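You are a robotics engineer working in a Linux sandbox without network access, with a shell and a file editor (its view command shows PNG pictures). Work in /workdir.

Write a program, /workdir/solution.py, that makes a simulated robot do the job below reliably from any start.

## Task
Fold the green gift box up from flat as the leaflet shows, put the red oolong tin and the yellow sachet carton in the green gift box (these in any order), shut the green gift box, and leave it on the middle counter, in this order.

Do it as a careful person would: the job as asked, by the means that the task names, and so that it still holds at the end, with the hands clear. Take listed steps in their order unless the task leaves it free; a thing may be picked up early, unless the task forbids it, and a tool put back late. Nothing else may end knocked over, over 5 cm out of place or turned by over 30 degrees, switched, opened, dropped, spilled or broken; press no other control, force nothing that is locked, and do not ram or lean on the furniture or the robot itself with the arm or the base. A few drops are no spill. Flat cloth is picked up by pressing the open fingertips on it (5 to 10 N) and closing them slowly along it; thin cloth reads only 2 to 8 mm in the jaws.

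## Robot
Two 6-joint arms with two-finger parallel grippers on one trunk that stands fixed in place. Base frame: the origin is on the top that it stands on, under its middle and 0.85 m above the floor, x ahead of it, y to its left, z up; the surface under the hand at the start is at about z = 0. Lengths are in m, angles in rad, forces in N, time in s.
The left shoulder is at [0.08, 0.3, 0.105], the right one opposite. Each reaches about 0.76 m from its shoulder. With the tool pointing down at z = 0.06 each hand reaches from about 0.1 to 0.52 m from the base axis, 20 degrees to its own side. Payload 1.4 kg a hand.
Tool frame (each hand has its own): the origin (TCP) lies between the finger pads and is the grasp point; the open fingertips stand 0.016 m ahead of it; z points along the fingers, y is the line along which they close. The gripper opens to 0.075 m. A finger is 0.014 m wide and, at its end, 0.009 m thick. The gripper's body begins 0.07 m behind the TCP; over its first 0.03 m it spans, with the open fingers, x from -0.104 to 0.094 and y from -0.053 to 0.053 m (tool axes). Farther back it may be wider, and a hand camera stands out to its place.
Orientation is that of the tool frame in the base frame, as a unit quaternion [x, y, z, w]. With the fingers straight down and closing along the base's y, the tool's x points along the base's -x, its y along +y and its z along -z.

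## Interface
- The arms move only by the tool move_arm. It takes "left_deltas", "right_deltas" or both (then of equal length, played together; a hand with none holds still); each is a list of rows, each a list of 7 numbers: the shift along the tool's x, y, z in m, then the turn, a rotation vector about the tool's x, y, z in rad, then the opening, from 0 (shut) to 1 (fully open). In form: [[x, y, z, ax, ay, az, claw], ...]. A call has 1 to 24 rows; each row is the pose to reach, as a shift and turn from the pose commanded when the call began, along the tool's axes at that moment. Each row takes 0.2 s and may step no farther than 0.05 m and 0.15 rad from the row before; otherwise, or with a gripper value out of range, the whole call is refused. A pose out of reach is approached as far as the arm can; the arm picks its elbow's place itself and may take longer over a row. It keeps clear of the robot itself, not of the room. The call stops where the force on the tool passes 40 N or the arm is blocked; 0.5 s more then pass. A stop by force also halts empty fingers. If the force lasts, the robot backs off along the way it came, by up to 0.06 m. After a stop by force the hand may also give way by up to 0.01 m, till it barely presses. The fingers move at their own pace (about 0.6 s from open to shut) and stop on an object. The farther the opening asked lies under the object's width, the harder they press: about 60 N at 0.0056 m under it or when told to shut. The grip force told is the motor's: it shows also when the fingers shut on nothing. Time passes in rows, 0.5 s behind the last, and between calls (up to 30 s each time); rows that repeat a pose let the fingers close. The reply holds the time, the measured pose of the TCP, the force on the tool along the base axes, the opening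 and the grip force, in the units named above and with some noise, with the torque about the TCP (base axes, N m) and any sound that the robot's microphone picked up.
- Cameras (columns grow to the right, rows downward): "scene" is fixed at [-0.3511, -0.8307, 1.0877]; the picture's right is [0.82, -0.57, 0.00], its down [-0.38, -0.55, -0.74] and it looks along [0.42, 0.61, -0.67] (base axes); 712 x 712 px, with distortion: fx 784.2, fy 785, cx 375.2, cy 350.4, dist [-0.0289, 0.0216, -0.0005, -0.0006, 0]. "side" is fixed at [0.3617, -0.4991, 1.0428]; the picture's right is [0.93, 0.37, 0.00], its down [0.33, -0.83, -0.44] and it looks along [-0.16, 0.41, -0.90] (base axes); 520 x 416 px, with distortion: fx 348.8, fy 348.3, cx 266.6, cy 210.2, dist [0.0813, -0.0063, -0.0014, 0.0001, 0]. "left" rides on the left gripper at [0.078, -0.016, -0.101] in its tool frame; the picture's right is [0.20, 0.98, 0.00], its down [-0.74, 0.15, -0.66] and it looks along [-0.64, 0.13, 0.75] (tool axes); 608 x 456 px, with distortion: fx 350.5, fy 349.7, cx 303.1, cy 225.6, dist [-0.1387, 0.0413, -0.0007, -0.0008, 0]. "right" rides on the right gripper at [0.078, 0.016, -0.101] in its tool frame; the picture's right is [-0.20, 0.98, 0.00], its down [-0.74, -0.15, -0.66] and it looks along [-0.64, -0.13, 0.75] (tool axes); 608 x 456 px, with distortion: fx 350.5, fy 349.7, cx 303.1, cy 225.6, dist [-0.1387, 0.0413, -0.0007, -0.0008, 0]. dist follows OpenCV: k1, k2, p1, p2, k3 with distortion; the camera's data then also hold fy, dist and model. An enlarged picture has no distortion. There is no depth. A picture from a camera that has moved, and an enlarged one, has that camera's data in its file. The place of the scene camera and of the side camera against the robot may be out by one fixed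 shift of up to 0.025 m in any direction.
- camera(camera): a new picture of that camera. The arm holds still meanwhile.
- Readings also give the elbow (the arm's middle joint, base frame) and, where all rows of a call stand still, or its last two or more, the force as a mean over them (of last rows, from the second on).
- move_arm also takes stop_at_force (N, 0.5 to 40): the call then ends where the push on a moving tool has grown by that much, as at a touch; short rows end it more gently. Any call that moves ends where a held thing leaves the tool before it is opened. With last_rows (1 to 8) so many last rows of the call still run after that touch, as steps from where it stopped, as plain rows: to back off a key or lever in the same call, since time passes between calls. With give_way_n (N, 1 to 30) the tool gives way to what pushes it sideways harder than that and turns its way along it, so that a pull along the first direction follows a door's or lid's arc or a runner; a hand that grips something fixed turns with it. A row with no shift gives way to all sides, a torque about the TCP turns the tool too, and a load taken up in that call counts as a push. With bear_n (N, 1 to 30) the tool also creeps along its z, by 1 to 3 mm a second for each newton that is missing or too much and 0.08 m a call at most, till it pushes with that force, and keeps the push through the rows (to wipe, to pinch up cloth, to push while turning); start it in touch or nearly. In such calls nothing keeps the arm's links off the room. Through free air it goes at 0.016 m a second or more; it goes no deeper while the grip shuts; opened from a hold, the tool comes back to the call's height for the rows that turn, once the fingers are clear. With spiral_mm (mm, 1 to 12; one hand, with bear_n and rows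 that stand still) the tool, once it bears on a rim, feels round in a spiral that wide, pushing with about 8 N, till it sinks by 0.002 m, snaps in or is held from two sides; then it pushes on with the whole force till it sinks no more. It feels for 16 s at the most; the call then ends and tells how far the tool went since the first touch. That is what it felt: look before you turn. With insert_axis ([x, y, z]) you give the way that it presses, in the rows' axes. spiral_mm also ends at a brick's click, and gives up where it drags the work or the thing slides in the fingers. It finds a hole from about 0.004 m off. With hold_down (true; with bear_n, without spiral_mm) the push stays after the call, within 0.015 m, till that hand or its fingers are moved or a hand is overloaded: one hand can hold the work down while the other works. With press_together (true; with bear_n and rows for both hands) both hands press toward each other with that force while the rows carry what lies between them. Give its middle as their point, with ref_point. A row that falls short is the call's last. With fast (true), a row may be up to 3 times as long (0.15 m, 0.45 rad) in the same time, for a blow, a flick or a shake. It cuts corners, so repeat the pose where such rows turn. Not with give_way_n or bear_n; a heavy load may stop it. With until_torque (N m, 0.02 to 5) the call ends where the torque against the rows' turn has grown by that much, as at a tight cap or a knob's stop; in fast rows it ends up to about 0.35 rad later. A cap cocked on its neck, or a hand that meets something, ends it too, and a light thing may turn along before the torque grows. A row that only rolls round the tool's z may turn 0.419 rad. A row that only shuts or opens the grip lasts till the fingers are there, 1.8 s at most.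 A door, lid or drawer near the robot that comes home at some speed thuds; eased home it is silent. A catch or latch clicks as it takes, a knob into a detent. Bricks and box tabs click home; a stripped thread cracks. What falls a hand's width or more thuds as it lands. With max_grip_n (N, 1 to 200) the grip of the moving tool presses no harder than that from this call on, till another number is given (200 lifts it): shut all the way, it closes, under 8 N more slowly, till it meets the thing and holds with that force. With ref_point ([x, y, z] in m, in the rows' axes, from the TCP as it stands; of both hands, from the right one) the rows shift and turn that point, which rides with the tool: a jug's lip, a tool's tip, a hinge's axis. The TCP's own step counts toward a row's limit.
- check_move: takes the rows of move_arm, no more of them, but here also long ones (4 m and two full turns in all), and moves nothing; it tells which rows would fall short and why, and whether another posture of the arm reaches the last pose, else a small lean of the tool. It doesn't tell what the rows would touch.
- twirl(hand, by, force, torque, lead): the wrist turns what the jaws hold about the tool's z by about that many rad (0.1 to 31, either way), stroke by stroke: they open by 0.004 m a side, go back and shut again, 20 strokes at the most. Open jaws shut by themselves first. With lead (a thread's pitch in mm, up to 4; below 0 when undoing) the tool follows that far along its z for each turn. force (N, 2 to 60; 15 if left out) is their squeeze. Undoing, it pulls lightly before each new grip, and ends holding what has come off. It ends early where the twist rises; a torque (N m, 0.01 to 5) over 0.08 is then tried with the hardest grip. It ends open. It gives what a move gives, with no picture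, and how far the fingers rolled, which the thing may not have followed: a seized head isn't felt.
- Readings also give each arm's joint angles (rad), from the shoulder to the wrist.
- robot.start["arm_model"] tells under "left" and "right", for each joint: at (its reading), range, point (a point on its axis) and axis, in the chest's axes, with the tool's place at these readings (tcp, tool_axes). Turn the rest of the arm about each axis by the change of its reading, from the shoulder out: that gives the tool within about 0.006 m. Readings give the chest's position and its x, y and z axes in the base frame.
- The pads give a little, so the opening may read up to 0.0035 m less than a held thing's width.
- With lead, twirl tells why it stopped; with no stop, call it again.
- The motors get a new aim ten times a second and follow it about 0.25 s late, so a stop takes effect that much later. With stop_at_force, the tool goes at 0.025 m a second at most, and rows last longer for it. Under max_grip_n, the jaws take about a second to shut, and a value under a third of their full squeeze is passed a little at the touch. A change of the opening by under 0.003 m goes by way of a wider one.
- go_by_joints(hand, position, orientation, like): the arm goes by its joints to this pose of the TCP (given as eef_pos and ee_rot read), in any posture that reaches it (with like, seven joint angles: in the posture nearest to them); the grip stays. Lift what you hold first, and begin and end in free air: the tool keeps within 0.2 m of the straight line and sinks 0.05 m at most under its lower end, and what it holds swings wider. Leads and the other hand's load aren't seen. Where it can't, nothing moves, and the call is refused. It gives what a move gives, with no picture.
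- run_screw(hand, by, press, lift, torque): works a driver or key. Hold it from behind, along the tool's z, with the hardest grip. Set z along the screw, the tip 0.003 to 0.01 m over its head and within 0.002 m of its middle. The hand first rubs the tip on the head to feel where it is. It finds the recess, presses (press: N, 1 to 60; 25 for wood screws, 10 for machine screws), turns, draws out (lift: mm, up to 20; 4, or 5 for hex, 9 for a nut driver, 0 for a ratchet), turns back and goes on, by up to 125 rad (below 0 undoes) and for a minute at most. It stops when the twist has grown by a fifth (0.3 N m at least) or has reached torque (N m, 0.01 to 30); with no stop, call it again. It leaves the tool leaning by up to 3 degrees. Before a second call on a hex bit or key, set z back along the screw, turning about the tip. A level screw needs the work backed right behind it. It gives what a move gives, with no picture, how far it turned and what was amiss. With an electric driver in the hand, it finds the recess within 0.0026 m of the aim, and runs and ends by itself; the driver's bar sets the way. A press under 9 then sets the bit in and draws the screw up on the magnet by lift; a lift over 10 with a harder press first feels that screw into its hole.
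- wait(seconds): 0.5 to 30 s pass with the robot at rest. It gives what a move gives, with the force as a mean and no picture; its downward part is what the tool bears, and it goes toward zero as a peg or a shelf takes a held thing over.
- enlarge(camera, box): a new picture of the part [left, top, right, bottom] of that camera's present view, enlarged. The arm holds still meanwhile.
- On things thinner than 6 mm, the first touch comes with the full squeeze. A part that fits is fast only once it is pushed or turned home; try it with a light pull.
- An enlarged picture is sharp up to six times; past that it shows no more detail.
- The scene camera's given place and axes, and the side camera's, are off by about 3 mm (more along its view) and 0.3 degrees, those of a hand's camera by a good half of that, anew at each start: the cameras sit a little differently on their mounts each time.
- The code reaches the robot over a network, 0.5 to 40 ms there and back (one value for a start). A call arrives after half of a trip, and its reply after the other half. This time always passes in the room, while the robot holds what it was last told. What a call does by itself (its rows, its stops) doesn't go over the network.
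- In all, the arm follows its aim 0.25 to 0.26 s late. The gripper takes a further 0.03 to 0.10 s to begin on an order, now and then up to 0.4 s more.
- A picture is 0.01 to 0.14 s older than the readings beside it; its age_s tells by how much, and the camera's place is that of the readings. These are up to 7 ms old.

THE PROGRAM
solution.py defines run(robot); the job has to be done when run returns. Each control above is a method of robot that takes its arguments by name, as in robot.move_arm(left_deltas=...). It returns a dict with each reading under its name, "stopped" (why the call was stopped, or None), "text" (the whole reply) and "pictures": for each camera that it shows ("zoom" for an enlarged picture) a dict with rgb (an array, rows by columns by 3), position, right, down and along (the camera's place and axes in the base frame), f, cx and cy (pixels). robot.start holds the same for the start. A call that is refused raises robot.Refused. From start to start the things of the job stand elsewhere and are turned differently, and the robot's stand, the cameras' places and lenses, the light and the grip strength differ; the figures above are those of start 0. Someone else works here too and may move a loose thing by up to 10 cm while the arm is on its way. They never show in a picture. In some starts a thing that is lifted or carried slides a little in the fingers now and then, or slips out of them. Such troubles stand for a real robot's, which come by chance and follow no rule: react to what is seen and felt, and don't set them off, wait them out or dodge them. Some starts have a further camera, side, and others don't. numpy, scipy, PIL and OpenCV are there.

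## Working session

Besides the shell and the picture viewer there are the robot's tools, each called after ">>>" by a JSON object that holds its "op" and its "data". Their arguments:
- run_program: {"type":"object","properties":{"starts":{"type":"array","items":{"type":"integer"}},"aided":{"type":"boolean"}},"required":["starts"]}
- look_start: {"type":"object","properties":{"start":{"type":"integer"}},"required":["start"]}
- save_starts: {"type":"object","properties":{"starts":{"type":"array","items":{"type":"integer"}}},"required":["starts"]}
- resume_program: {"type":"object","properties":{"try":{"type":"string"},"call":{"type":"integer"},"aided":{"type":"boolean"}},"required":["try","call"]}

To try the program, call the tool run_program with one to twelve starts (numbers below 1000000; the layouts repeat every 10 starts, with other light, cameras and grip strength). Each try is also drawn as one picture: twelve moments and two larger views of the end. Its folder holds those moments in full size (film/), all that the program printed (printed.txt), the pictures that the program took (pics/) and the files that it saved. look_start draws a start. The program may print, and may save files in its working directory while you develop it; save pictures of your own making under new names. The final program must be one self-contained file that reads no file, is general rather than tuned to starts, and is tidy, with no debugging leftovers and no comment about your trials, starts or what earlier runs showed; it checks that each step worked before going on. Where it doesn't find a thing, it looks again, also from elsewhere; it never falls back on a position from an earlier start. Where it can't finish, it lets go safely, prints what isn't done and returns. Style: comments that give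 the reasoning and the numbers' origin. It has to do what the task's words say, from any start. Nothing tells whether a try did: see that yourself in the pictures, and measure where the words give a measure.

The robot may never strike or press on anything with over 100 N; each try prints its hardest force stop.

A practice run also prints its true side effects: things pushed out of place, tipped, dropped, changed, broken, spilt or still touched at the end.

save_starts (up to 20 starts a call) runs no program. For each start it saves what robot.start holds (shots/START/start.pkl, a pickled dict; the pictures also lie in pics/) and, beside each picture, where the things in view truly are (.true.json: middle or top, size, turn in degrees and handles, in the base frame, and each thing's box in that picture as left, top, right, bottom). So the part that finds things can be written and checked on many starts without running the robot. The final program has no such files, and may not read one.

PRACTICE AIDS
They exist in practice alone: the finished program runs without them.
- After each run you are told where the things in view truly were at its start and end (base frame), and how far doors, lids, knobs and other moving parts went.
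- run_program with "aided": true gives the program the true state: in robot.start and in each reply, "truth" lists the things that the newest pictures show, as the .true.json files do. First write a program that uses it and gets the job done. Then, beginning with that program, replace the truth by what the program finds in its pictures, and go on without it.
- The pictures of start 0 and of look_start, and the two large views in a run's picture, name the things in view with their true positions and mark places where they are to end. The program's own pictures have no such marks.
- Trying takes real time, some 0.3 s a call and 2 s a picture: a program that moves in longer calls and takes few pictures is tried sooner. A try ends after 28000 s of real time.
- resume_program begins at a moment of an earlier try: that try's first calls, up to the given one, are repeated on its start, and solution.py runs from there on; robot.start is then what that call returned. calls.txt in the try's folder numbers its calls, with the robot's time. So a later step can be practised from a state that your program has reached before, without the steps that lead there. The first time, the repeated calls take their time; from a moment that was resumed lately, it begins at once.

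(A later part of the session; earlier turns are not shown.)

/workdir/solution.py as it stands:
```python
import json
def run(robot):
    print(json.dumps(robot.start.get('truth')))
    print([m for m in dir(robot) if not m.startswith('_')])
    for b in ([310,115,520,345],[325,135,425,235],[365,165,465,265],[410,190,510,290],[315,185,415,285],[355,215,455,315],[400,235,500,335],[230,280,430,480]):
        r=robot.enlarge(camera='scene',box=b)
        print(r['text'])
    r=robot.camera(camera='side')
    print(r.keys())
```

>>> {"op": "run_program", "data": {"starts": [6], "aided": true}}

```text
start 6: the program ran to its end; ended at 0 s after 9 calls; force stops 0; side effects: none; picture: runs/002_start6/film.png
truly, at the start (base frame, m): green gift box middle [0.122, 0.132, 0.002], turned -77.0 degrees; red oolong tin middle [0.328, 0.458, 0.009], turned 105.0 degrees; green gift box inside top [0.126, 0.133, 0.003], turned -77.0 degrees; yellow sachet carton middle [0.387, -0.088, 0.009], turned 106.0 degrees; middle counter top [0.23, 0.12, 0.0], turned -90.0 degrees; green gift box left inner wall middle [0.082, 0.309, 0.002], turned to -0.0 degrees (shut 90.0, open 0.0); green gift box left lid wing middle [0.259, 0.26, 0.002], turned to 0.0 degrees (shut 90.0, open 0.0); green gift box left wall top middle [0.089, 0.277, 0.002], turned to -0.0 degrees (shut 90.0, open 0.0); green gift box left back ear middle [0.178, 0.25, 0.002], turned to 0.0 degrees (shut 90.0, open 0.0); green gift box left outer wall middle [0.097, 0.244, 0.002], turned to -0.0 degrees (shut 90.0, open 0.0); white cutlery holder middle [0.444, -0.588, 0.317], turned -88.0 degrees; green gift box right inner wall middle [0.162, -0.044, 0.002], turned to -0.0 degrees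 (shut 90.0, open 0.0); green gift box left front ear middle [0.021, 0.215, 0.002], turned to -0.0 degrees (shut 90.0, open 0.0); folded tissue middle [0.117, -0.522, 0.001]; green gift box lid middle [0.28, 0.168, 0.002], turned to -0.0 degrees (shut 90.0, open 0.0); green gift box tuck flap middle [0.355, 0.185, 0.002], turned to -0.0 degrees (shut 90.0, open 0.0)
truly, at the end (base frame, m): green gift box middle [0.122, 0.132, 0.002], turned -77.0 degrees; red oolong tin middle [0.328, 0.458, 0.009], turned 105.0 degrees; green gift box inside top [0.126, 0.133, 0.003], turned -77.0 degrees; yellow sachet carton middle [0.387, -0.088, 0.009], turned 106.0 degrees; middle counter top [0.23, 0.12, 0.0], turned -90.0 degrees; green gift box left inner wall middle [0.082, 0.309, 0.002], turned to -0.0 degrees (shut 90.0, open 0.0); green gift box left lid wing middle [0.259, 0.26, 0.002], turned to 0.0 degrees (shut 90.0, open 0.0); green gift box left wall top middle [0.089, 0.277, 0.002], turned to -0.0 degrees (shut 90.0, open 0.0); green gift box left back ear middle [0.178, 0.25, 0.002], turned to 0.0 degrees (shut 90.0, open 0.0); green gift box left outer wall middle [0.097, 0.244, 0.002], turned to -0.0 degrees (shut 90.0, open 0.0); white cutlery holder middle [0.444, -0.588, 0.317], turned -88.0 degrees; green gift box right inner wall middle [0.162, -0.044, 0.002], turned to -0.0 degrees (shut 90.0, open 0.0); green gift box left front ear middle [0.021, 0.215, 0.002], turned to -0.0 degrees (shut 90.0, open 0.0); folded tissue middle [0.117, -0.522, 0.001]; green gift box lid middle [0.28, 0.168, 0.002], turned to -0.0 degrees (shut 90.0, open 0.0); green gift box tuck flap middle [0.355, 0.185, 0.002], turned to -0.0 degrees (shut 90.0, open 0.0)
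truly, parts that move: green gift box left inner wall turns from 90 (shut) to 0 (open) degrees: -0 at the start, -0 to -0 on the way, -0 at the end; green gift box left lid wing turns from 90 (shut) to 0 (open) degrees: 0 at the start, 0 to 0 on the way, 0 at the end; green gift box left wall top turns from 90 (shut) to 0 (open) degrees: -0 at the start, -0 to -0 on the way, -0 at the end; green gift box left back ear turns from 90 (shut) to 0 (open) degrees: 0 at the start, 0 to 0 on the way, 0 at the end; green gift box left outer wall turns from 90 (shut) to 0 (open) degrees: -0 at the start, -0 to -0 on the way, -0 at the end; green gift box right inner wall turns from 90 (shut) to 0 (open) degrees: -0 at the start, -0 to -0 on the way, -0 at the end; green gift box left front ear turns from 90 (shut) to 0 (open) degrees: -0 at the start, -0 to -0 on the way, -0 at the end; green gift box lid turns from 90 (shut) to 0 (open) degrees: -0 at the start, -0 to -0 on the way, -0 at the end
: [90.0, 0.0]}, {"name": "green gift box left lid wing", "centre": [0.259, 0.26, 0.002], "handles": [[0.264, 0.284, 0.002]], "moves": "turns", "axis": [0.98, 0.22, 0.0], "pivot": [0.263, 0.238, 0.002], "now": 0.0, "shut_open": [90.0, 0.0]}, {"name": "green gift box left wall top", "centre": [0.089, 0.277, 0.002], "moves": "turns", "axis": [0.98, 0.22, 0.0], "pivot": [0.09, 0.273, 0.002], "now": -0.0, "shut_open": [90.0, 0.0]}, {"name": "green gift box left back ear", "centre": [0.178, 0.25, 0.002], "handles": [[0.17, 0.266, 0.002]], "moves": "turns", "axis": [0.98, 0.22, 0.0], "pivot": [0.185, 0.229, 0.002], "now": 0.0, "shut_open": [90.0, 0.0]}, {"name": "green gift box left outer wall", "centre": [0.097, 0.244, 0.002], "moves": "turns", "axis": [0.98, 0.22, 0.0], "pivot": [0.103, 0.214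, 0.002], "now": -0.0, "shut_open": [90.0, 0.0]}, {"name": "white cutlery holder", "centre": [0.444, -0.588, 0.317], "size": [0.064, 0.148, 0.128], "yaw": -88.0, "tilt": 2, "foot_top_z": [0.252, 0.381]}, {"name": "green gift box right inner wall", "centre": [0.162, -0.044, 0.002], "handles": [[0.167, -0.066, 0.002]], "moves": "turns", "axis": [-0.98, -0.22, 0.0], "pivot": [0.155, -0.015, 0.002], "now": -0.0, "shut_open": [90.0, 0.0]}, {"name": "green gift box left front ear", "centre": [0.021, 0.215, 0.002], "handles": [[0.021, 0.232, 0.002]], "moves": "turns", "axis": [0.98, 0.22, 0.0], "pivot": [0.023, 0.192, 0.002], "now": -0.0, "shut_open": [90.0, 0.0]}, {"name": "folded tissue", "centre": [0.117, -0.522, 0.001], "corners": [[0.179, -0.506, 0.0], [0.124, -0.457, 0.0], [0.053, -0.536, 0.0], [0.108, -0.585, 0.002]], "top_z": 0.003}, {"name": "green gift box lid", "centre": [0.28, 0.168, 0.002], "moves": "turns", "axis": [0.22, -0.98, 0.0], "pivot": [0.232, 0.157, 0.002], "now": -0.0, "shut_open": [90.0, 0.0]}, {"name": "green gift box tuck flap", "centre": [0.355, 0.185, 0.002], "handles": [[0.374, 0.189, 0.002]], "moves": "turns", "axis": [0.22, -0.98, 0.0], "pivot": [0.329, 0.179, 0.002], "now": -0.0, "shut_open": [90.0, 0.0]}]
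['Refused', 'start']
3.08 times; it has an f, cx and cy of its own
7.08 times; it has an f, cx and cy of its own
7.09 times; it has an f, cx and cy of its own
7.08 times; it has an f, cx and cy of its own
7.11 times; it has an f, cx and cy of its own
7.11 times; it has an f, cx and cy of its own
7.10 times; it has an f, cx and cy of its own
3.55 times; it has an f, cx and cy of its own
dict_keys(['stopped', 'text', 'taken', 'truth', 'pictures'])
```

View /tmp/m0.png

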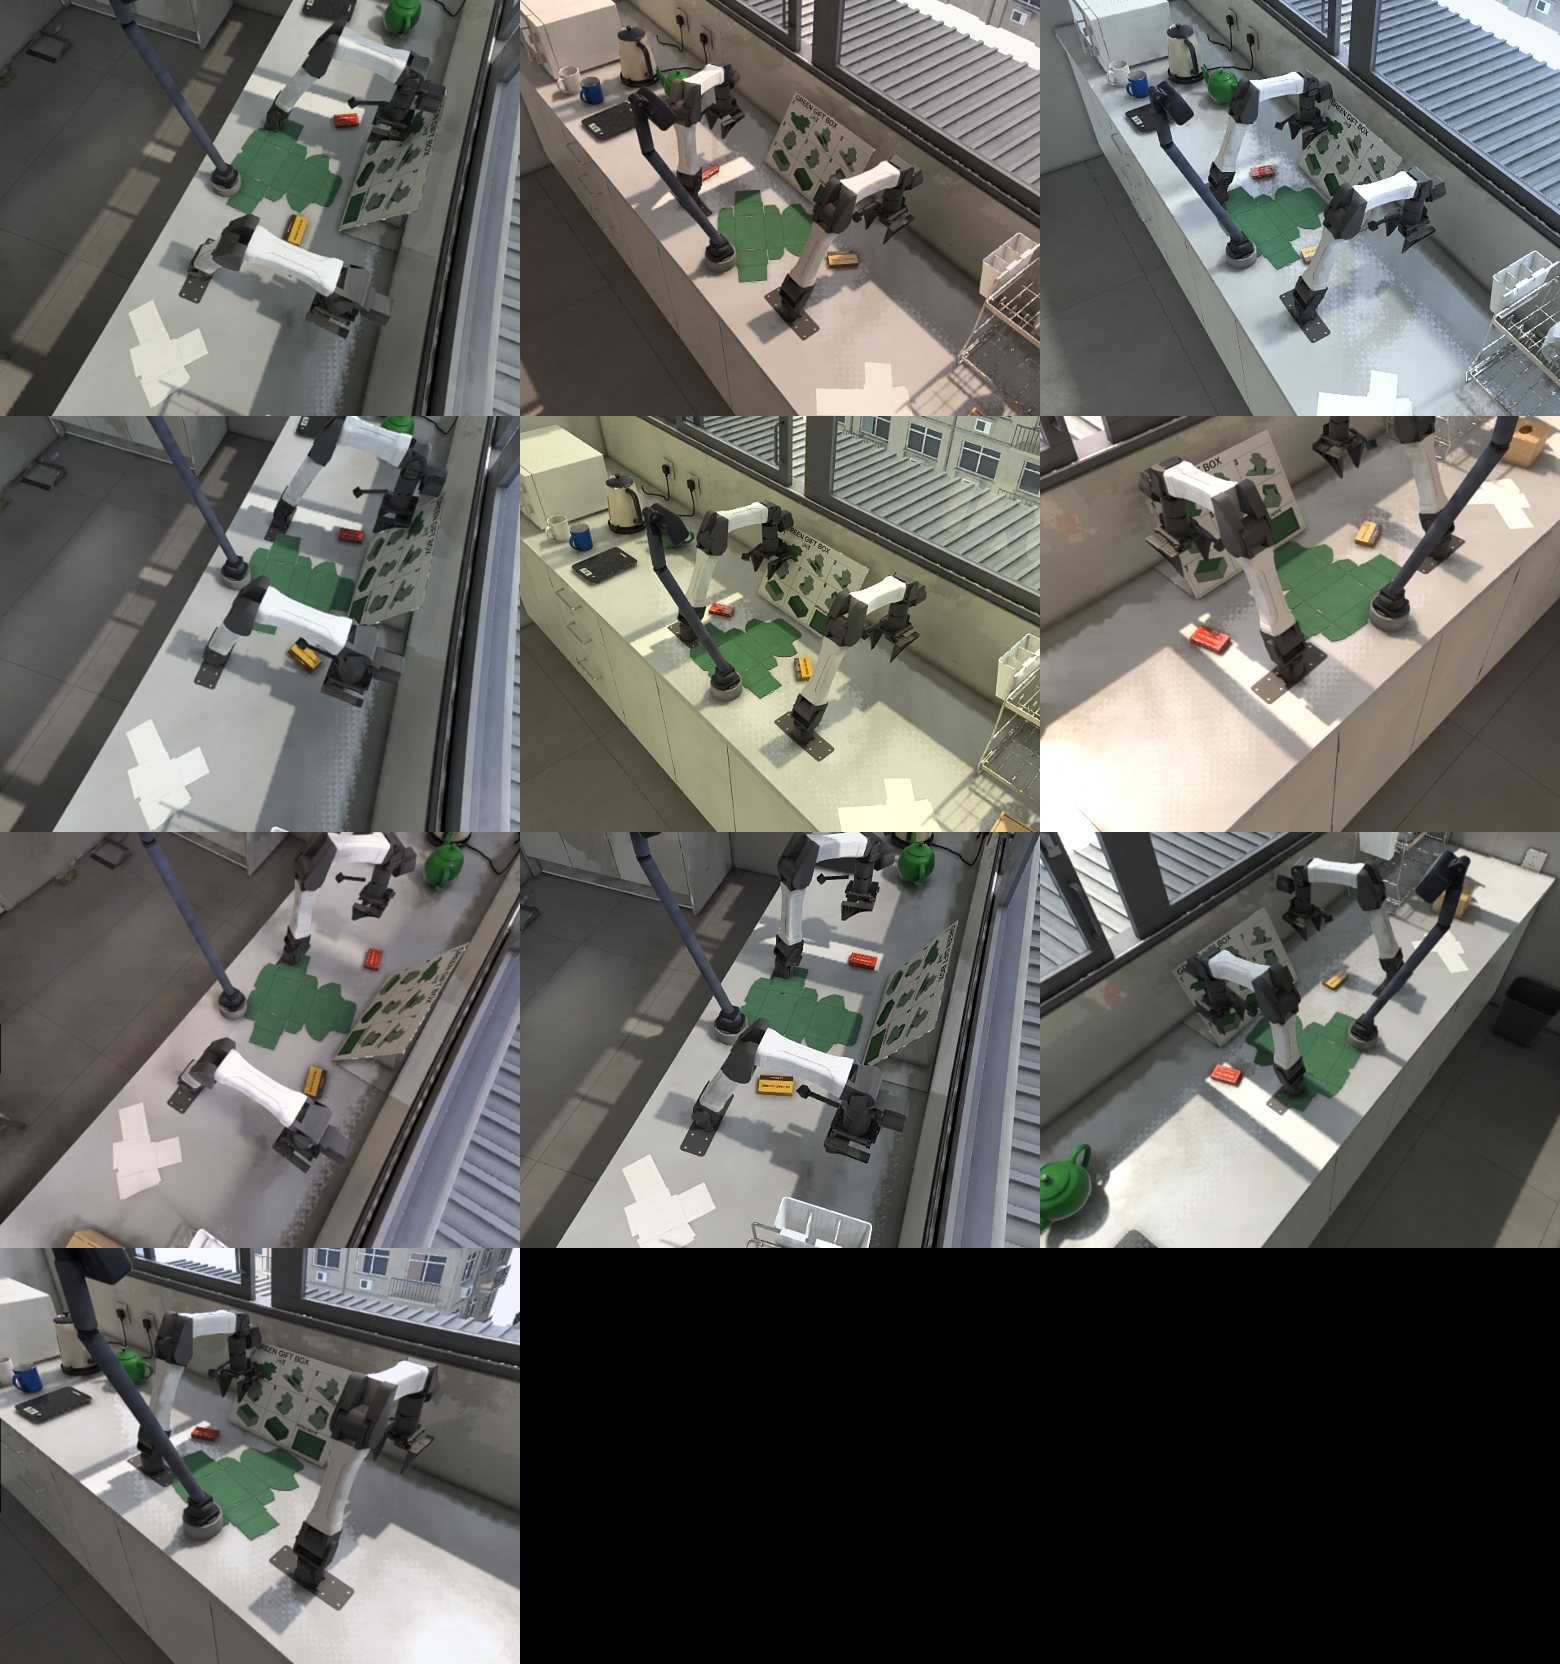

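```bash
cd /workdir; ls -R runs/002_start6 | head -50; cat runs/002_start6/calls.txt; python3 -c "
import glob
from PIL import Image
fs=sorted(glob.glob('runs/002_start6/pics/*zoom*.png'))
print([(f,Image.open(f).size) for f in fs])
W=Image.new('RGB',(1800,1200))
for j,f in enumerate(fs[1:7]):
    i=Image.open(f).resize((600,600)); W.paste(i,((j%3)*600,(j//3)*600))
W.save('/tmp/m0.png')
"
```

```text
runs/002_start6:
calls.txt
film
film.png
pics
printed.txt
solution.py

runs/002_start6/film:
00_0s.png
01_0s.png
02_0s.png
03_0s.png
04_0s.png
05_0s.png
06_0s.png
07_0s.png
08_0s.png
09_0s.png
10_0s.png
11_0s.png

runs/002_start6/pics:
000_left.json
000_left.png
000_right.json
000_right.png
000_scene.json
000_scene.png
000_side.json
000_side.png
001_zoom.json
001_zoom.png
002_zoom.json
002_zoom.png
003_zoom.json
003_zoom.png
004_zoom.json
004_zoom.png
005_zoom.json
005_zoom.png
006_zoom.json
006_zoom.png
007_zoom.json
007_zoom.png
008_zoom.json
008_zoom.png
009_side.json
009_side.png
1 0.1 s enlarge
2 0.1 s enlarge
3 0.1 s enlarge
4 0.2 s enlarge
5 0.2 s enlarge
6 0.2 s enlarge
7 0.3 s enlarge
8 0.3 s enlarge
9 0.3 s camera
[('runs/002_start6/pics/001_zoom.png', (712, 712)), ('runs/002_start6/pics/002_zoom.png', (712, 712)), ('runs/002_start6/pics/003_zoom.png', (712, 712)), ('runs/002_start6/pics/004_zoom.png', (712, 712)), ('runs/002_start6/pics/005_zoom.png', (712, 712)), ('runs/002_start6/pics/006_zoom.png', (712, 712)), ('runs/002_start6/pics/007_zoom.png', (712, 712)), ('runs/002_start6/pics/008_zoom.png', (712, 712))]
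```

View /tmp/m0.png

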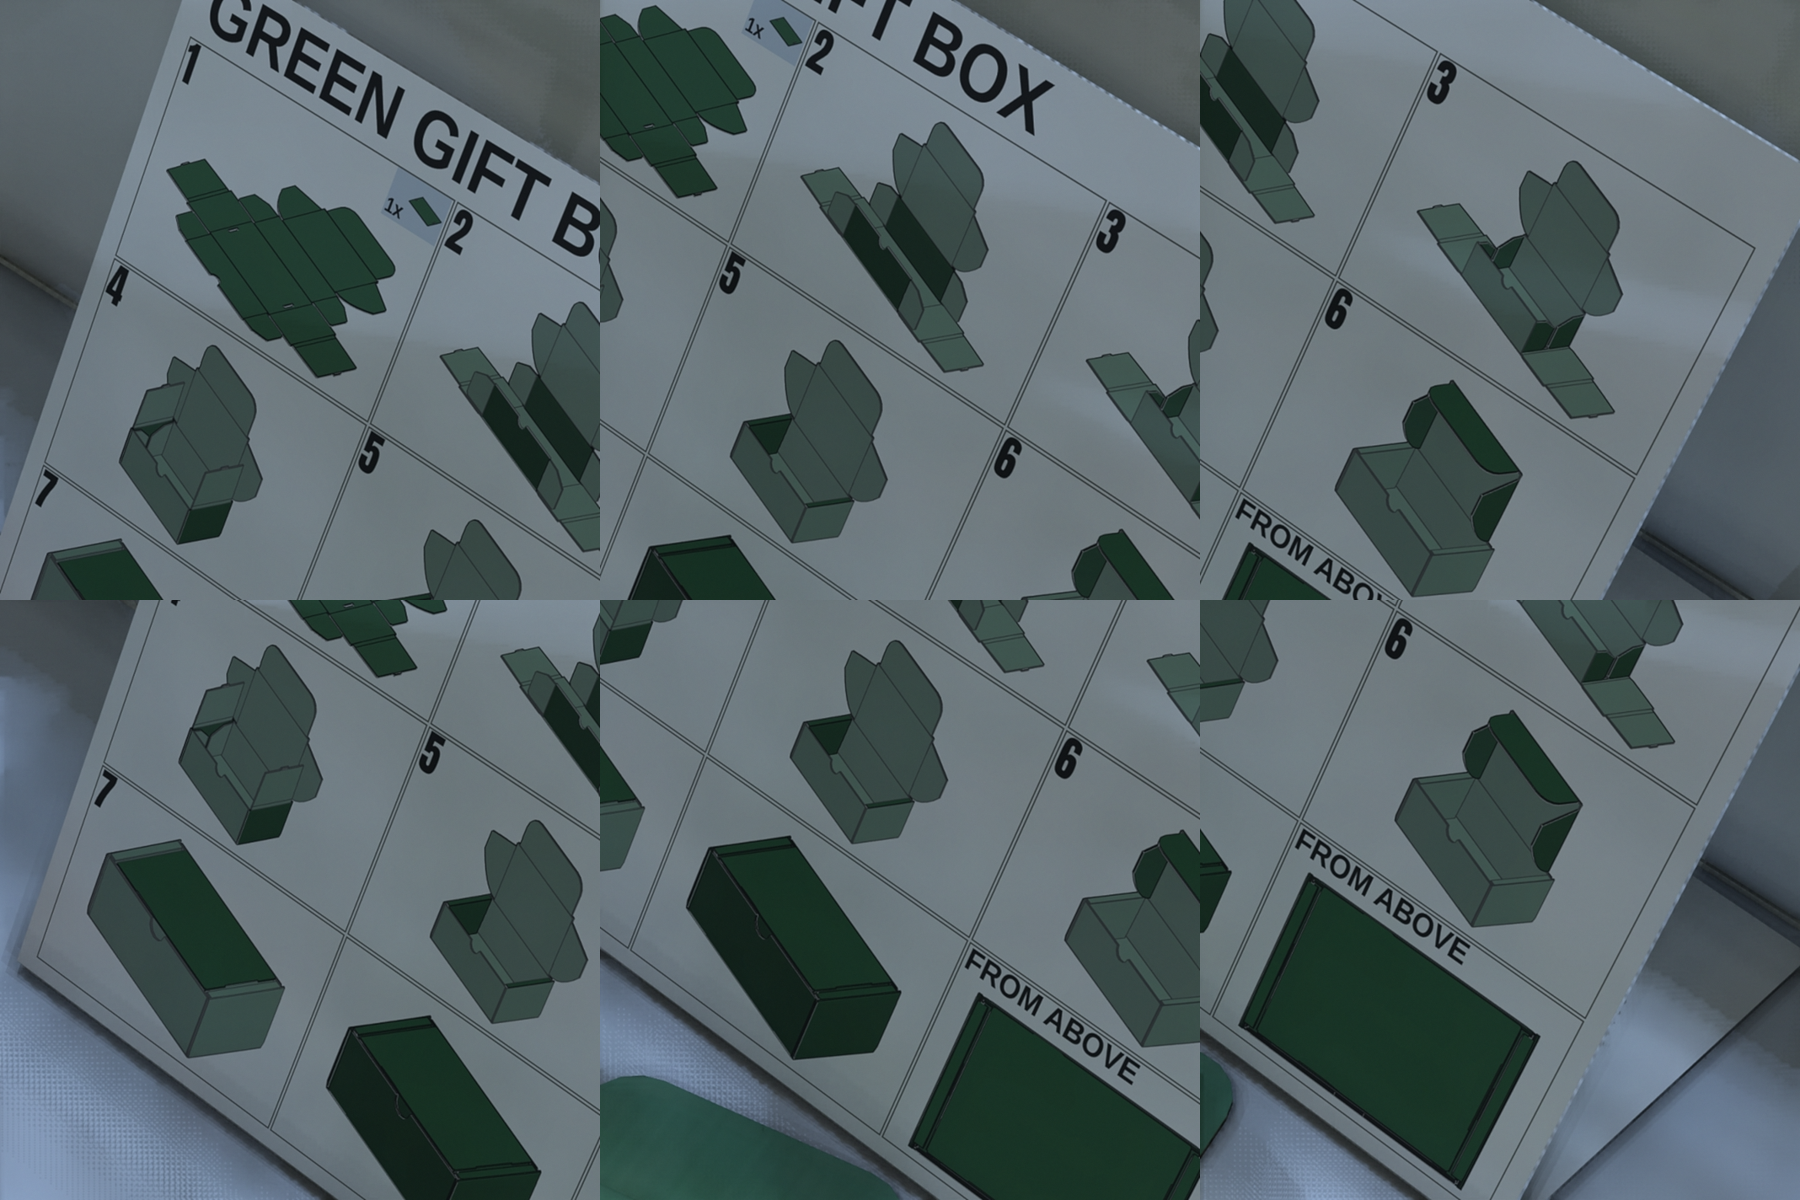

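View /workdir/runs/002_start6/pics/008_zoom.png

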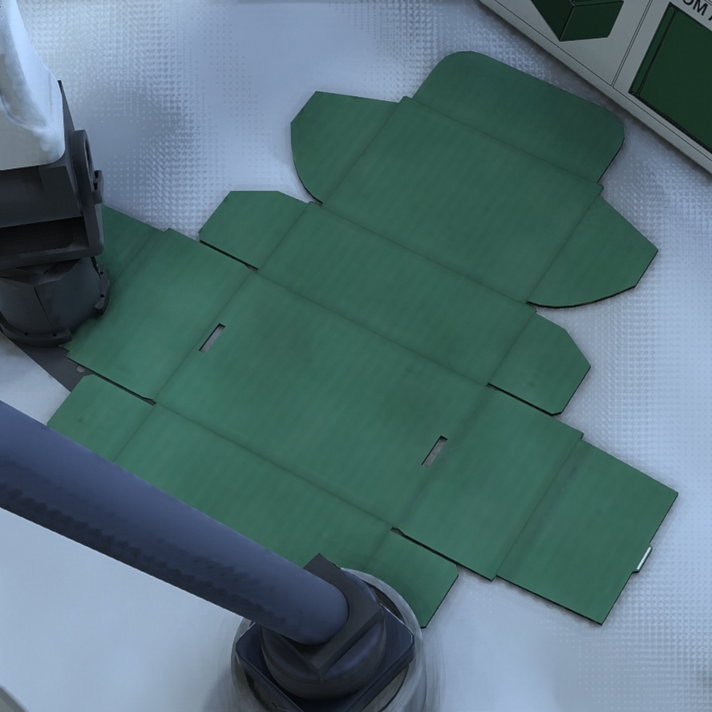

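```bash
cd /workdir; python3 - <<'E'
import json,pickle,glob
import numpy as np
acc={}
for s in range(10):
    th={}
    for f in glob.glob(f'shots/{s}/pics/*.true.json'):
        for t in json.load(open(f))['things']:
            th[t['name']]=t
    b=th['green gift box']; a=np.radians(b['yaw']+90); c=np.array(b['centre'])
    R=np.array([[np.cos(a),-np.sin(a),0],[np.sin(a),np.cos(a),0],[0,0,1]])
    for n,t in th.items():
        if 'moves' in t:
            acc.setdefault(n,[]).append(np.r_[(np.array(t['pivot'])-c)@R,(np.array(t['centre'])-c)@R,(np.array(t.get('handles',[c])[0])-c)@R, np.array(t['axis'])@R])
np.set_printoptions(precision=1,suppress=True,linewidth=200)
for n,v in sorted(acc.items()):
    v=np.array(v); m=v.mean(0)
    print(n[15:].ljust(18),len(v),'pivot',m[:2]*1000,'centre',m[3:5]*1000,'handle',m[6:8]*1000,'axis',m[9:])
E
cat runs/002_start6/pics/008_zoom.json
```

```text
back wall          7 pivot [51.4 -0.1] centre [82.3 -0.2] handle [0. 0.] axis [ 0. -1.  0.]
left back ear      10 pivot [82.7 79.8] centre [ 80.4 102.6] handle [ 76.6 119.5] axis [1. 0. 0.]
left front ear     3 pivot [-82.8  80.1] centre [-80.7 102.8] handle [-76.3 119.6] axis [ 1. -0.  0.]
left inner wall    10 pivot [ -0.2 151.1] centre [ -0.1 180.9] handle [ -0.2 203.2] axis [1. 0. 0.]
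left lid wing      10 pivot [160.8  72. ] centre [162.4  94.2] handle [172.4 116.1] axis [1. 0. 0.]
left outer wall    9 pivot [-0.  83.3] centre [ -0.1 113.9] handle [0. 0.] axis [1. 0. 0.]
left wall top      10 pivot [ -0.2 144.3] centre [ -0.1 147.8] handle [0. 0.] axis [1. 0. 0.]
lid                9 pivot [112.5  -0.1] centre [162.4  -0. ] handle [0. 0.] axis [ 0. -1.  0.]
right back ear     7 pivot [ 82.7 -79.9] centre [  80.6 -102.6] handle [  76.6 -119.4] axis [-1. -0.  0.]
right inner wall   5 pivot [   0.1 -150.8] centre [   0.3 -180.8] handle [   0.2 -203.2] axis [-1.  0.  0.]
right lid wing     9 pivot [160.9 -71.9] centre [162.7 -94. ] handle [ 172.6 -115.8] axis [-1. -0.  0.]
tuck flap          9 pivot [212.1  -0.1] centre [239.   0.] handle [258.5  -0.1] axis [ 0. -1.  0.]
{"position": [-0.2315, -0.3367, 1.0373], "right": [0.6695, -0.7428, 0.0], "down": [-0.6167, -0.5558, -0.5575], "along": [0.4141, 0.3732, -0.8302], "f": 2047.6, "cx": 517.0, "cy": 250.2, "age_s": 0.036}
```

```bash
mkdir -p /workdir/dev; cd /workdir/dev; python3 -c "
import importlib
for m in ['mujoco','matplotlib','numba','sklearn','torch','cv2','scipy','skimage']:
    try: print(m, importlib.import_module(m).__version__)
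    except Exception as e: print(m,'no')
"; which gcc g++ cc
cat > lib0.py <<'E'
import json, pickle, time
import numpy as np
from scipy.spatial.transform import Rotation as Rot, Slerp
np.set_printoptions(precision=1, suppress=True, linewidth=200)
MM = 1e-3
SIDES = ('left', 'right')
def Rz(a): return Rot.from_rotvec([0, 0, np.radians(a)]).as_matrix()
def Ry(a): return Rot.from_rotvec([0, np.radians(a), 0]).as_matrix()
def Rx(a): return Rot.from_rotvec([np.radians(a), 0, 0]).as_matrix()
DOWN = np.diag([-1., 1., -1.])
def rv(R): return Rot.from_matrix(R).as_rotvec()
class Dev:
    def __init__(s, robot, cmd=None):
        s.r = robot; s.log = []; s.n = 0; s.last = robot.start; s.truth = {}
        s.p = {h: np.array(robot.start[h + '_eef_pos']) for h in SIDES}
        s.R = {h: Rot.from_quat(robot.start[h + '_ee_rot']).as_matrix() for h in SIDES}
        s.claw = {h: min(1, robot.start[h + '_gripper_width'] / .075) for h in SIDES}
        if cmd: s.p, s.R, s.claw = cmd
        s.note(robot.start, 'start')
    def note(s, r, what, **kw):
        if 'left_eef_pos' in r: s.last = r
        for t in r.get('truth', []) or []:
            s.truth[t['name'].replace('green gift box', 'B')] = t
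        e = {k: v for k, v in r.items() if k != 'pictures'}
        e.update(what=what, n=s.n, kw=kw, cmd=({h: s.p[h].copy() for h in SIDES}, {h: s.R[h].copy() for h in SIDES}, dict(s.claw)), pics=list(r.get('pictures', {})))
        s.log.append(e)
    def save(s): pickle.dump(s.log, open('log.pkl', 'wb'))
    def call(s, name, **kw):
        s.n += 1
        r = getattr(s.r, name)(**kw)
        s.note(r, name, **kw)
        return r
    def pos(s, h): return np.array(s.last[h + '_eef_pos'])
    def rot(s, h): return Rot.from_quat(s.last[h + '_ee_rot']).as_matrix()
    def show(s, h, tag=''):
        print(s.n, tag, h[0], 't%.1f' % s.last['time_s'], 'cmd', s.p[h] / MM, 'err', (s.pos(h) - s.p[h]) / MM, 'rot', np.degrees(rv(s.rot(h) @ s.R[h].T)), 'F', np.array(s.last[h + '_wrist_force']), 'w%.1f' % (s.last[h + '_gripper_width'] / MM), s.last['stopped'] or '')
    def joints(s, h, p, R):
        s.p[h] = np.array(p, float); s.R[h] = R
        return s.call('go_by_joints', hand=h, position=list(map(float, p)), orientation=Rot.from_matrix(R).as_quat().tolist())
    def go(s, step=.04, turn=.14, hold=0, **kw):
        ways = {h: kw.pop(h) for h in SIDES if h in kw}
        n = len(next(iter(ways.values())))
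        rows = {h: [] for h in ways}
        cur = {h: (s.p[h], s.R[h], s.claw[h]) for h in ways}
        for i in range(n):
            nxt = {}
            for h in ways:
                w = list(ways[h][i]) + [None] * 2
                nxt[h] = tuple(c if x is None else x for c, x in zip(cur[h], w))
                nxt[h] = (np.array(nxt[h][0], float),) + nxt[h][1:]
            k = max(1, *[int(np.ceil(max(np.linalg.norm(nxt[h][0] - cur[h][0]) / step, np.linalg.norm(rv(cur[h][1].T @ nxt[h][1])) / turn) - 1e-9)) for h in ways])
            for j in range(1, k + 1):
                for h in ways:
                    f = j / k
                    rows[h].append((cur[h][0] + f * (nxt[h][0] - cur[h][0]), cur[h][1] @ Rot.from_rotvec(f * rv(cur[h][1].T @ nxt[h][1])).as_matrix(), cur[h][2] + f * (nxt[h][2] - cur[h][2])))
            cur = nxt
        for h in ways: rows[h] += [rows[h][-1]] * hold
        N = len(next(iter(rows.values())))
        for a in range(0, N, 24):
            args = {}
            for h in ways:
                part = rows[h][a:a + 24]
                args[h + '_deltas'] = [[*map(float, s.R[h].T @ (p - s.p[h])), *map(float, rv(s.R[h].T @ R)), float(np.clip(c, 0, 1))] for p, R, c in part]
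                s.p[h], s.R[h], s.claw[h] = part[-1]
            r = s.call('move_arm', **args, **kw)
            if r['stopped']: break
        return r
    def zoom(s, p, size=.2, cam='scene'):
        c = s.cams[cam]; d = np.array(p) - c['position']; z = d @ c['along']
        x = c['cx'] + c['f'] * (d @ c['right']) / z; y = c['cy'] + c['f'] * (d @ c['down']) / z; k = c['f'] * size / z / 2
        H, W = c['rgb'].shape[:2]
        return s.call('enlarge', camera=cam, box=[int(max(0, x - k)), int(max(0, y - k * H / W)), int(min(W, x + k)), int(min(H, y + k * H / W))])
    @property
    def cams(s): return s.r.start['pictures']
    def angles(s):
        return ' '.join('%s=%.0f' % (''.join(w[0] for w in n.split()[1:]), t['now']) for n, t in sorted(s.truth.items()) if 'now' in t)
E
cat > e1.py <<'E'
def run(robot):
    d = Dev(robot)
    try:
        r = d.joints('left', [.25, .30, .16], DOWN @ Rz(0)); print(r['text']); print(list(r)); d.show('left')
        r = d.joints('right', [.30, -.36, .16], DOWN); d.show('right')
        d.zoom([.22, 0, 0], .55)
        d.zoom([.25, .3, .23], .3)
        d.zoom([.30, -.36, .23], .3)
        for a in (-90, 90):
            r = d.go(right=[(None, Rz(a) @ DOWN, 0)]); d.show('right'); d.zoom([.30, -.36, .23], .3)
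        print(r['text'], list(r['pictures']))
        r = d.go(right=[([.25, -.40, .05], DOWN, 0)]); d.show('right')
        r = d.go(right=[([.25, -.40, .0], DOWN, 0)], stop_at_force=5, step=.005); d.show('right'); print(r['text'])
        d.zoom([.25, -.4, .02], .12)
        r = d.call('check_move', right_deltas=[[0, 0, 0, 0, 0, 0, 0], [-.6, 0, 0, 0, 0, 0, 0]]); print(r)
        for i in range(6):
            r = d.go(right=[(d.p['right'] + [0, 0, -.003],)], hold=2); d.show('right')
        for i in range(8):
            r = d.go(right=[(d.p['right'] + [0, 0, .003],)], hold=2); d.show('right')
        d.call('camera', camera='right')
    finally:
        d.save()
E
cat lib0.py e1.py > ../solution.py
```

```text
mujoco 3.10.0
matplotlib no
numba no
sklearn no
torch no
cv2 4.12.0
scipy 1.16.1
skimage no
which: no gcc in (/usr/local/sbin:/usr/local/bin:/usr/sbin:/usr/bin:/sbin:/bin)
which: no g++ in (/usr/local/sbin:/usr/local/bin:/usr/sbin:/usr/bin:/sbin:/bin)
which: no cc in (/usr/local/sbin:/usr/local/bin:/usr/sbin:/usr/bin:/sbin:/bin)
```

>>> {"op": "run_program", "data": {"starts": [1], "aided": true}}

```text
start 1: the program ran to its end; ended at 32 s after 28 calls; force stops 1, the hardest at 44 N; side effects: none; picture: runs/003_start1/film.png
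truly, at the start (base frame, m): green gift box middle [0.147, 0.045, 0.002], turned -122.0 degrees; red oolong tin middle [0.187, 0.395, 0.009], turned -172.0 degrees; green gift box inside top [0.15, 0.043, 0.003], turned -122.0 degrees; yellow sachet carton middle [0.318, -0.242, 0.009], turned 147.0 degrees; middle counter top [0.23, 0.02, 0.0], turned -90.0 degrees; green gift box tuck flap middle [0.349, -0.082, 0.002], turned to -0.0 degrees (shut 90.0, open 0.0); green gift box right lid wing middle [0.234, -0.121, 0.002], turned to 0.0 degrees (shut 90.0, open 0.0); green gift box left inner wall middle [0.243, 0.198, 0.002], turned to -0.0 degrees (shut 90.0, open 0.0); green gift box lid middle [0.285, -0.042, 0.002], turned to -0.0 degrees (shut 90.0, open 0.0); green gift box left wall top middle [0.226, 0.17, 0.002], turned to -0.0 degrees (shut 90.0, open 0.0); green gift box left front ear middle [0.133, 0.175, 0.002], turned to -0.0 degrees (shut 90.0, open 0.0); green gift box left outer wall middle [0.208, 0.141, 0.002], turned to -0.0 degrees (shut 90.0, open 0.0); green gift box right back ear middle [0.161, -0.085, 0.002], turned to 0.0 degrees (shut 90.0, open 0.0); green gift box left lid wing middle [0.335, 0.038, 0.002], turned to 0.0 degrees (shut 90.0, open 0.0); green gift box back wall middle [0.217, 0.001, 0.002], turned to -0.0 degrees (shut 90.0, open 0.0); green gift box left back ear middle [0.27, 0.089, 0.002], turned to 0.0 degrees (shut 90.0, open 0.0)
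truly, at the end (base frame, m): green gift box middle [0.147, 0.045, 0.002], turned -122.0 degrees; red oolong tin middle [0.187, 0.395, 0.009], turned -172.0 degrees; green gift box inside top [0.15, 0.043, 0.003], turned -122.0 degrees; yellow sachet carton middle [0.318, -0.242, 0.009], turned 147.0 degrees; middle counter top [0.23, 0.02, 0.0], turned -90.0 degrees; green gift box left inner wall middle [0.243, 0.198, 0.002], turned to -0.0 degrees (shut 90.0, open 0.0); green gift box left wall top middle [0.226, 0.17, 0.002], turned to -0.0 degrees (shut 90.0, open 0.0); green gift box left outer wall middle [0.208, 0.141, 0.002], turned to -0.0 degrees (shut 90.0, open 0.0); green gift box left front ear middle [0.133, 0.175, 0.002], turned to -0.0 degrees (shut 90.0, open 0.0); green gift box left back ear middle [0.27, 0.089, 0.002], turned to 0.0 degrees (shut 90.0, open 0.0); folded tissue middle [0.117, -0.622, 0.001]; green gift box right lid wing middle [0.234, -0.121, 0.002], turned to 0.0 degrees (shut 90.0, open 0.0); green gift box front wall middle [0.078, 0.088, 0.002], turned to 0.0 degrees (shut 90.0, open 0.0); green gift box left lid wing middle [0.335, 0.038, 0.002], turned to 0.0 degrees (shut 90.0, open 0.0); gift box leaflet middle [0.502, 0.108, 0.133], turned -90.0 degrees; green gift box right back ear middle [0.161, -0.085, 0.002], turned to 0.0 degrees (shut 90.0, open 0.0)
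truly, parts that move: green gift box tuck flap turns from 90 (shut) to 0 (open) degrees: -0 at the start, -0 to -0 on the way, -0 at the end; green gift box right lid wing turns from 90 (shut) to 0 (open) degrees: 0 at the start, 0 to 0 on the way, 0 at the end; green gift box left inner wall turns from 90 (shut) to 0 (open) degrees: -0 at the start, -0 to -0 on the way, -0 at the end; green gift box lid turns from 90 (shut) to 0 (open) degrees: -0 at the start, -0 to -0 on the way, -0 at the end; green gift box left wall top turns from 90 (shut) to 0 (open) degrees: -0 at the start, -0 to -0 on the way, -0 at the end; green gift box left front ear turns from 90 (shut) to 0 (open) degrees: -0 at the start, -0 to -0 on the way, -0 at the end; green gift box left outer wall turns from 90 (shut) to 0 (open) degrees: -0 at the start, -0 to -0 on the way, -0 at the end; green gift box right back ear turns from 90 (shut) to 0 (open) degrees: 0 at the start, 0 to 0 on the way, 0 at the end
0.002]], 'moves': 'turns', 'axis': [-0.85, 0.53, 0.0], 'pivot': [0.245, -0.102, 0.002], 'now': 0.0, 'shut_open': [90.0, 0.0]}, {'name': 'green gift box front wall', 'centre': [0.078, 0.088, 0.002], 'moves': 'turns', 'axis': [0.53, 0.85, 0.0], 'pivot': [0.103, 0.072, 0.002], 'now': 0.0, 'shut_open': [90.0, 0.0]}, {'name': 'green gift box left lid wing', 'centre': [0.335, 0.038, 0.002], 'handles': [[0.355, 0.051, 0.002]], 'moves': 'turns', 'axis': [0.85, -0.53, 0.0], 'pivot': [0.321, 0.02, 0.002], 'now': 0.0, 'shut_open': [90.0, 0.0]}, {'name': 'gift box leaflet', 'centre': [0.502, 0.108, 0.133], 'size': [0.42, 0.193, 0.265], 'yaw': -90.0, 'tilt': 0, 'foot_top_z': [0.0, 0.265]}, {'name': 'green gift box right back ear', 'centre': [0.161, -0.085, 0.002], 'handles': [[0.148, -0.097, 0.002]], 'moves':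 'turns', 'axis': [-0.85, 0.53, 0.0], 'pivot': [0.175, -0.067, 0.002], 'now': 0.0, 'shut_open': [90.0, 0.0]}], 'pictures': {}}
14  r t17.2 cmd [ 250. -400.   -3.] err [-3.4  0.5 19.2] rot [-0.1  0.5  0.3] F [ 4.7 -1.5  9.9] w0.1 
15  r t18.3 cmd [ 250. -400.   -6.] err [-3.5  1.  21.8] rot [-0.1  0.3  0.3] F [ 4.6 -0.5 18.7] w0.1 
16  r t19.5 cmd [ 250. -400.   -9.] err [-4.8  0.8 23.4] rot [0.  0.7 0.2] F [ 1.2  0.8 24.1] w0.1 
17  r t20.6 cmd [ 250. -400.  -12.] err [-6.2  1.6 24.4] rot [0.2 1.1 0.3] F [ 3.3 -0.5 28.4] w0.1 
18  r t21.8 cmd [ 250. -400.  -15.] err [-6.4  1.6 26.9] rot [0.3 1.3 0.2] F [ 2.4  0.8 35.3] w0.1 
19  r t22.7 cmd [ 250. -400.  -18.] err [-3.7  1.6 33.8] rot [0.1 0.5 0.1] F [ 1.2  1.1 19.5] w0.1 stopped in row 3 (right hand): the force on the tool passed its limit at 44 N (the readings are from after the stop); the commanded pose is now the measured one
20  r t23.9 cmd [ 250. -400.  -15.] err [-3.9  1.2 31.4] rot [0.2 0.7 0.1] F [-0.7  2.9  9.4] w0.1 
21  r t25.0 cmd [ 250. -400.  -12.] err [-4.4  1.  29. ] rot [0.3 0.8 0. ] F [-2.8  3.  -0.9] w0.1 
22  r t26.2 cmd [ 250. -400.   -9.] err [-4.6  1.7 28.7] rot [0.3 1.1 0.1] F [ 0.2 -0.6 -2.7] w0.1 
23  r t27.3 cmd [ 250. -400.   -6.] err [-5.   1.8 28.1] rot [0.3 1.1 0.1] F [-0.5  0.4 -2.9] w0.1 
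24  r t28.5 cmd [ 250. -400.   -3.] err [-5.   2.1 28.6] rot [0.3 1.1 0.1] F [ 0.9  0.4 -3.2] w0.1 
25  r t29.6 cmd [ 250. -400.   -0.] err [-5.2  2.5 28.7] rot [0.5 1.1 0.1] F [-0.8 -0.2 -2.4] w0.1 
26  r t30.7 cmd [ 250. -400.    3.] err [-5.5  2.4 28.8] rot [0.3 1.1 0.1] F [ 1.5 -0.6 -2.3] w0.1 
27  r t31.9 cmd [ 250. -400.    6.] err [-5.4  2.4 28.2] rot [0.5 1.1 0.1] F [ 0.1 -1.1 -3.1] w0.1
```

```bash
cd /workdir; d=$(ls -d runs/* | tail -1); ls $d $d/pics | grep -v json | tr '\n' ' '; cat $d/printed.txt | cut -c1-400
```

```text
runs/003_start1: calls.txt film film.png log.pkl pics printed.txt solution.py  runs/003_start1/pics: 000_left.png 000_right.png 000_scene.png 000_side.png 003_zoom.png 004_zoom.png 005_zoom.png 008_zoom.png 011_zoom.png 015_zoom.png 033_right.png time_s: 1.2
left_eef_pos: [0.2534, 0.3011, 0.1595]
left_ee_rot: [0.015, 1.0, -0.002, 0.003]
left_wrist_force: [2.5, 0.0, 2.4]
left_wrist_torque: [0.0, -0.05, -0.04]
left_gripper_width: 0.0749
left_finger_force: 0.0
left_joint angles: [-0.003, -0.129, 0.0, 1.806, 1.459, 1.566, -0.033]
left_elbow: [0.0473, 0.2992, 0.367]
right_eef_pos: [0.3995, -0.2965, 0.1307]
right_ee_rot: [0.004, 1.0, 0.003, 0.003]
right_wrist_force: [-0.1, 0.1, 0.3]
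right_wrist_torque: [0.02, -0.02, -0.02]
right_gripper_width: 0.0751
right_finger_force: 0.0
right_joint angles: [0.005, 0.435, 0.0, 1.271, 1.429, 1.564, 0.012]
right_elbow: [0.19, -0.3019, 0.3462]
chest position: [-0.0, 0.0001, 0.1049]
chest axes: [[1.0, 0.0, 0.0], [0.0, 1.0, 0.0], [0.0, 0.0, 1.0]]
['stopped', 'text', 'time_s', 'left_eef_pos', 'left_ee_rot', 'left_wrist_force', 'left_wrist_torque', 'left_gripper_width', 'left_finger_force', 'left_joint angles', 'left_elbow', 'right_eef_pos', 'right_ee_rot', 'right_wrist_force', 'right_wrist_torque', 'right_gripper_width', 'right_finger_force', 'right_joint angles', 'right_elbow', 'chest position', 'chest axes', 'truth', 'pictures']
1  l t1.2 cmd [250. 300. 160.] err [ 3.4  1.1 -0.5] rot [-0.2 -0.3 -1.7] F [2.5 0.  2.4] w74.9 
2  r t2.1 cmd [ 300. -360.  160.] err [ 0.6  1.1 -0.1] rot [ 0.1  0.1 -1.4] F [3.3 0.2 1.3] w75.1 
6  r t5.3 cmd [ 300. -360.  160.] err [-1.   0.7 -0.2] rot [-0.   0.5  1.9] F [ 4.1 -1.5  2.7] w0.1 
8  r t10.5 cmd [ 300. -360.  160.] err [ 0.1  1.3 -0.1] rot [ 0.2 -0.  -2.1] F [ 4.2 -0.6  2.2] w0.1 
time_s: 10.5
left_eef_pos: [0.2515, 0.2995, 0.1596]
left_ee_rot: [0.003, 1.0, -0.002, 0.0]
left_wrist_force: [3.4, 0.7, 0.1]
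left_wrist_torque: [0.01, -0.05, -0.04]
left_gripper_width: 0.0749
left_finger_force: 0.1
left_joint angles: [0.0, -0.131, 0.0, 1.81, 1.463, 1.567, -0.005]
left_elbow: [0.0473, 0.2992, 0.367]
right_eef_pos: [0.3001, -0.3587, 0.1599]
right_ee_rot: [-0.694, 0.72, 0.001, 0.001]
right_wrist_force: [4.2, -0.6, 2.2]
right_wrist_torque: [0.02, -0.07, -0.05]
right_gripper_width: 0.0001
right_finger_force: 38.5
right_joint angles: [-0.063, -0.106, 0.0, 1.787, 1.459, 1.567, -1.597]
right_elbow: [0.0497, -0.2998, 0.3689]
right joints allow a turn about the tool's z of: [4.014, -0.349]
chest position: [-0.0, 0.0001, 0.1049]
chest axes: [[1.0, 0.0, 0.0], [0.0, 1.0, 0.0], [0.0, 0.0, 1.0]] []
10  r t13.5 cmd [ 250. -400.   50.] err [-1.8 -0.2  2.3] rot [-0.   0.3  1.5] F [-0.8  0.1  2.6] w0.1 
11  r t15.9 cmd [ 250. -400.    0.] err [-3.3  0.4 16.6] rot [0.  0.5 0.3] F [1.1 0.3 1.8] w0.1 stopped in row 9 (right hand): the force on the tool changed by as much as was asked; the commanded pose now lies on the row's line, as far along as the tool got
time_s: 15.9
left_eef_pos: [0.2516, 0.2994, 0.1595]
left_ee_rot: [0.003, 1.0, -0.003, 0.0]
left_wrist_force: [0.0, -0.7, 0.1]
left_wrist_torque: [-0.01, 0.03, -0.01]
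left_gripper_width: 0.0749
left_finger_force: 0.1
left_joint angles: [0.0, -0.131, 0.0, 1.81, 1.463, 1.566, -0.005]
left_elbow: [0.0473, 0.2992, 0.367]
right_eef_pos: [0.2467, -0.3996, 0.0166]
right_ee_rot: [-0.003, 1.0, 0.0, -0.004]
right_wrist_force: [1.1, 0.3, 1.8]
right_wrist_torque: [-0.02, -0.05, -0.01]
right_gripper_width: 0.0001
right_finger_force: 38.9
right_joint angles: [-0.403, 0.028, 0.0, 2.244, 0.878, 1.574, -0.408]
right_elbow: [0.0848, -0.3121, 0.368]
right joints allow a turn about the tool's z of: [2.618, -1.745]
chest position: [-0.0, 0.0001, 0.1049]
chest axes: [[1.0, 0.0, 0.0], [0.0, 1.0, -0.0001], [0.0, 0.0001, 1.0]]
stopped in row 9 (right hand): the force on the tool changed by as much as was asked; the commanded pose now lies on the row's line, as far along as the tool got
{'stopped': None, 'text': 'right hand would fall short: row 2 (row 2: joint 4 at its end (1 is at the shoulder); short by 0.329 m and 0.0 rad; no clear posture reaches the last pose from here)', 'right hand would fall short': 'row 2 (row 2: joint 4 at its end (1 is at the shoulder); short by 0.329 m and 0.0 rad; no clear posture reaches the last pose from here)', 'truth': [{'name': 'green gift box
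14  r t17.2 cmd [ 250. -400.   -3.] err [-3.4  0.5 19.2] rot [-0.1  0.5  0.3] F [ 4.7 -1.5  9.9] w0.1 
15  r t18.3 cmd [ 250. -400.   -6.] err [-3.5  1.  21.8] rot [-0.1  0.3  0.3] F [ 4.6 -0.5 18.7] w0.1 
16  r t19.5 cmd [ 250. -400.   -9.] err [-4.8  0.8 23.4] rot [0.  0.7 0.2] F [ 1.2  0.8 24.1] w0.1 
17  r t20.6 cmd [ 250. -400.  -12.] err [-6.2  1.6 24.4] rot [0.2 1.1 0.3] F [ 3.3 -0.5 28.4] w0.1 
18  r t21.8 cmd [ 250. -400.  -15.] err [-6.4  1.6 26.9] rot [0.3 1.3 0.2] F [ 2.4  0.8 35.3] w0.1 
19  r t22.7 cmd [ 250. -400.  -18.] err [-3.7  1.6 33.8] rot [0.1 0.5 0.1] F [ 1.2  1.1 19.5] w0.1 stopped in row 3 (right hand): the force on the tool passed its limit at 44 N (the readings are from after the stop); the commanded pose is now the measured one
20  r t23.9 cmd [ 250. -400.  -15.] err [-3.9  1.2 31.4] rot [0.2 0.7 0.1] F [-0.7  2.9  9.4] w0.1 
21  r t25.0 cmd [ 250. -400.  -12.] err [-4.4  1.  29. ] rot [0.3 0.8 0. ] F [-2.8  3.  -0.9] w0.1 
22  r t26.2 cmd [ 250. -400.   -9.] err [-4.6  1.7 28.7] rot [0.3 1.1 0.1] F [ 0.2 -0.6 -2.7] w0.1 
23  r t27.3 cmd [ 250. -400.   -6.] err [-5.   1.8 28.1] rot [0.3 1.1 0.1] F [-0.5  0.4 -2.9] w0.1 
24  r t28.5 cmd [ 250. -400.   -3.] err [-5.   2.1 28.6] rot [0.3 1.1 0.1] F [ 0.9  0.4 -3.2] w0.1 
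25  r t29.6 cmd [ 250. -400.   -0.] err [-5.2  2.5 28.7] rot [0.5 1.1 0.1] F [-0.8 -0.2 -2.4] w0.1 
26  r t30.7 cmd [ 250. -400.    3.] err [-5.5  2.4 28.8] rot [0.3 1.1 0.1] F [ 1.5 -0.6 -2.3] w0.1 
27  r t31.9 cmd [ 250. -400.    6.] err [-5.4  2.4 28.2] rot [0.5 1.1 0.1] F [ 0.1 -1.1 -3.1] w0.1 
```

```bash
cd /workdir; cat > dev/mont.py <<'E'
import sys,glob,os
from PIL import Image, ImageDraw
def mont(fs,out='/tmp/m.png',cols=3,w=600,gamma=1.0):
    ims=[Image.open(f).convert('RGB') for f in fs]
    ims=[i.resize((w,int(w*i.size[1]/i.size[0])),Image.LANCZOS) for i in ims]
    h=max(i.size[1] for i in ims)
    W=Image.new('RGB',(w*min(cols,len(ims)),h*((len(ims)+cols-1)//cols)))
    for j,(i,f) in enumerate(zip(ims,fs)):
        if gamma!=1: i=i.point(lambda v:255*(v/255)**gamma)
        ImageDraw.Draw(i).text((4,4),os.path.basename(f),fill=(255,255,0))
        W.paste(i,((j%cols)*w,(j//cols)*h))
    W.save(out)
if __name__=='__main__':
    a=sys.argv[1:]; kw={}
    while '=' in a[0]:
        k,v=a.pop(0).split('='); kw[k]=v if k=='out' else float(v) if k=='gamma' else int(v)
    mont(a,**kw)
E
python3 dev/mont.py gamma=0.6 runs/003_start1/pics/{004,005,008,011,015}_zoom.png runs/003_start1/pics/033_right.png
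```

```text
(no output)
```

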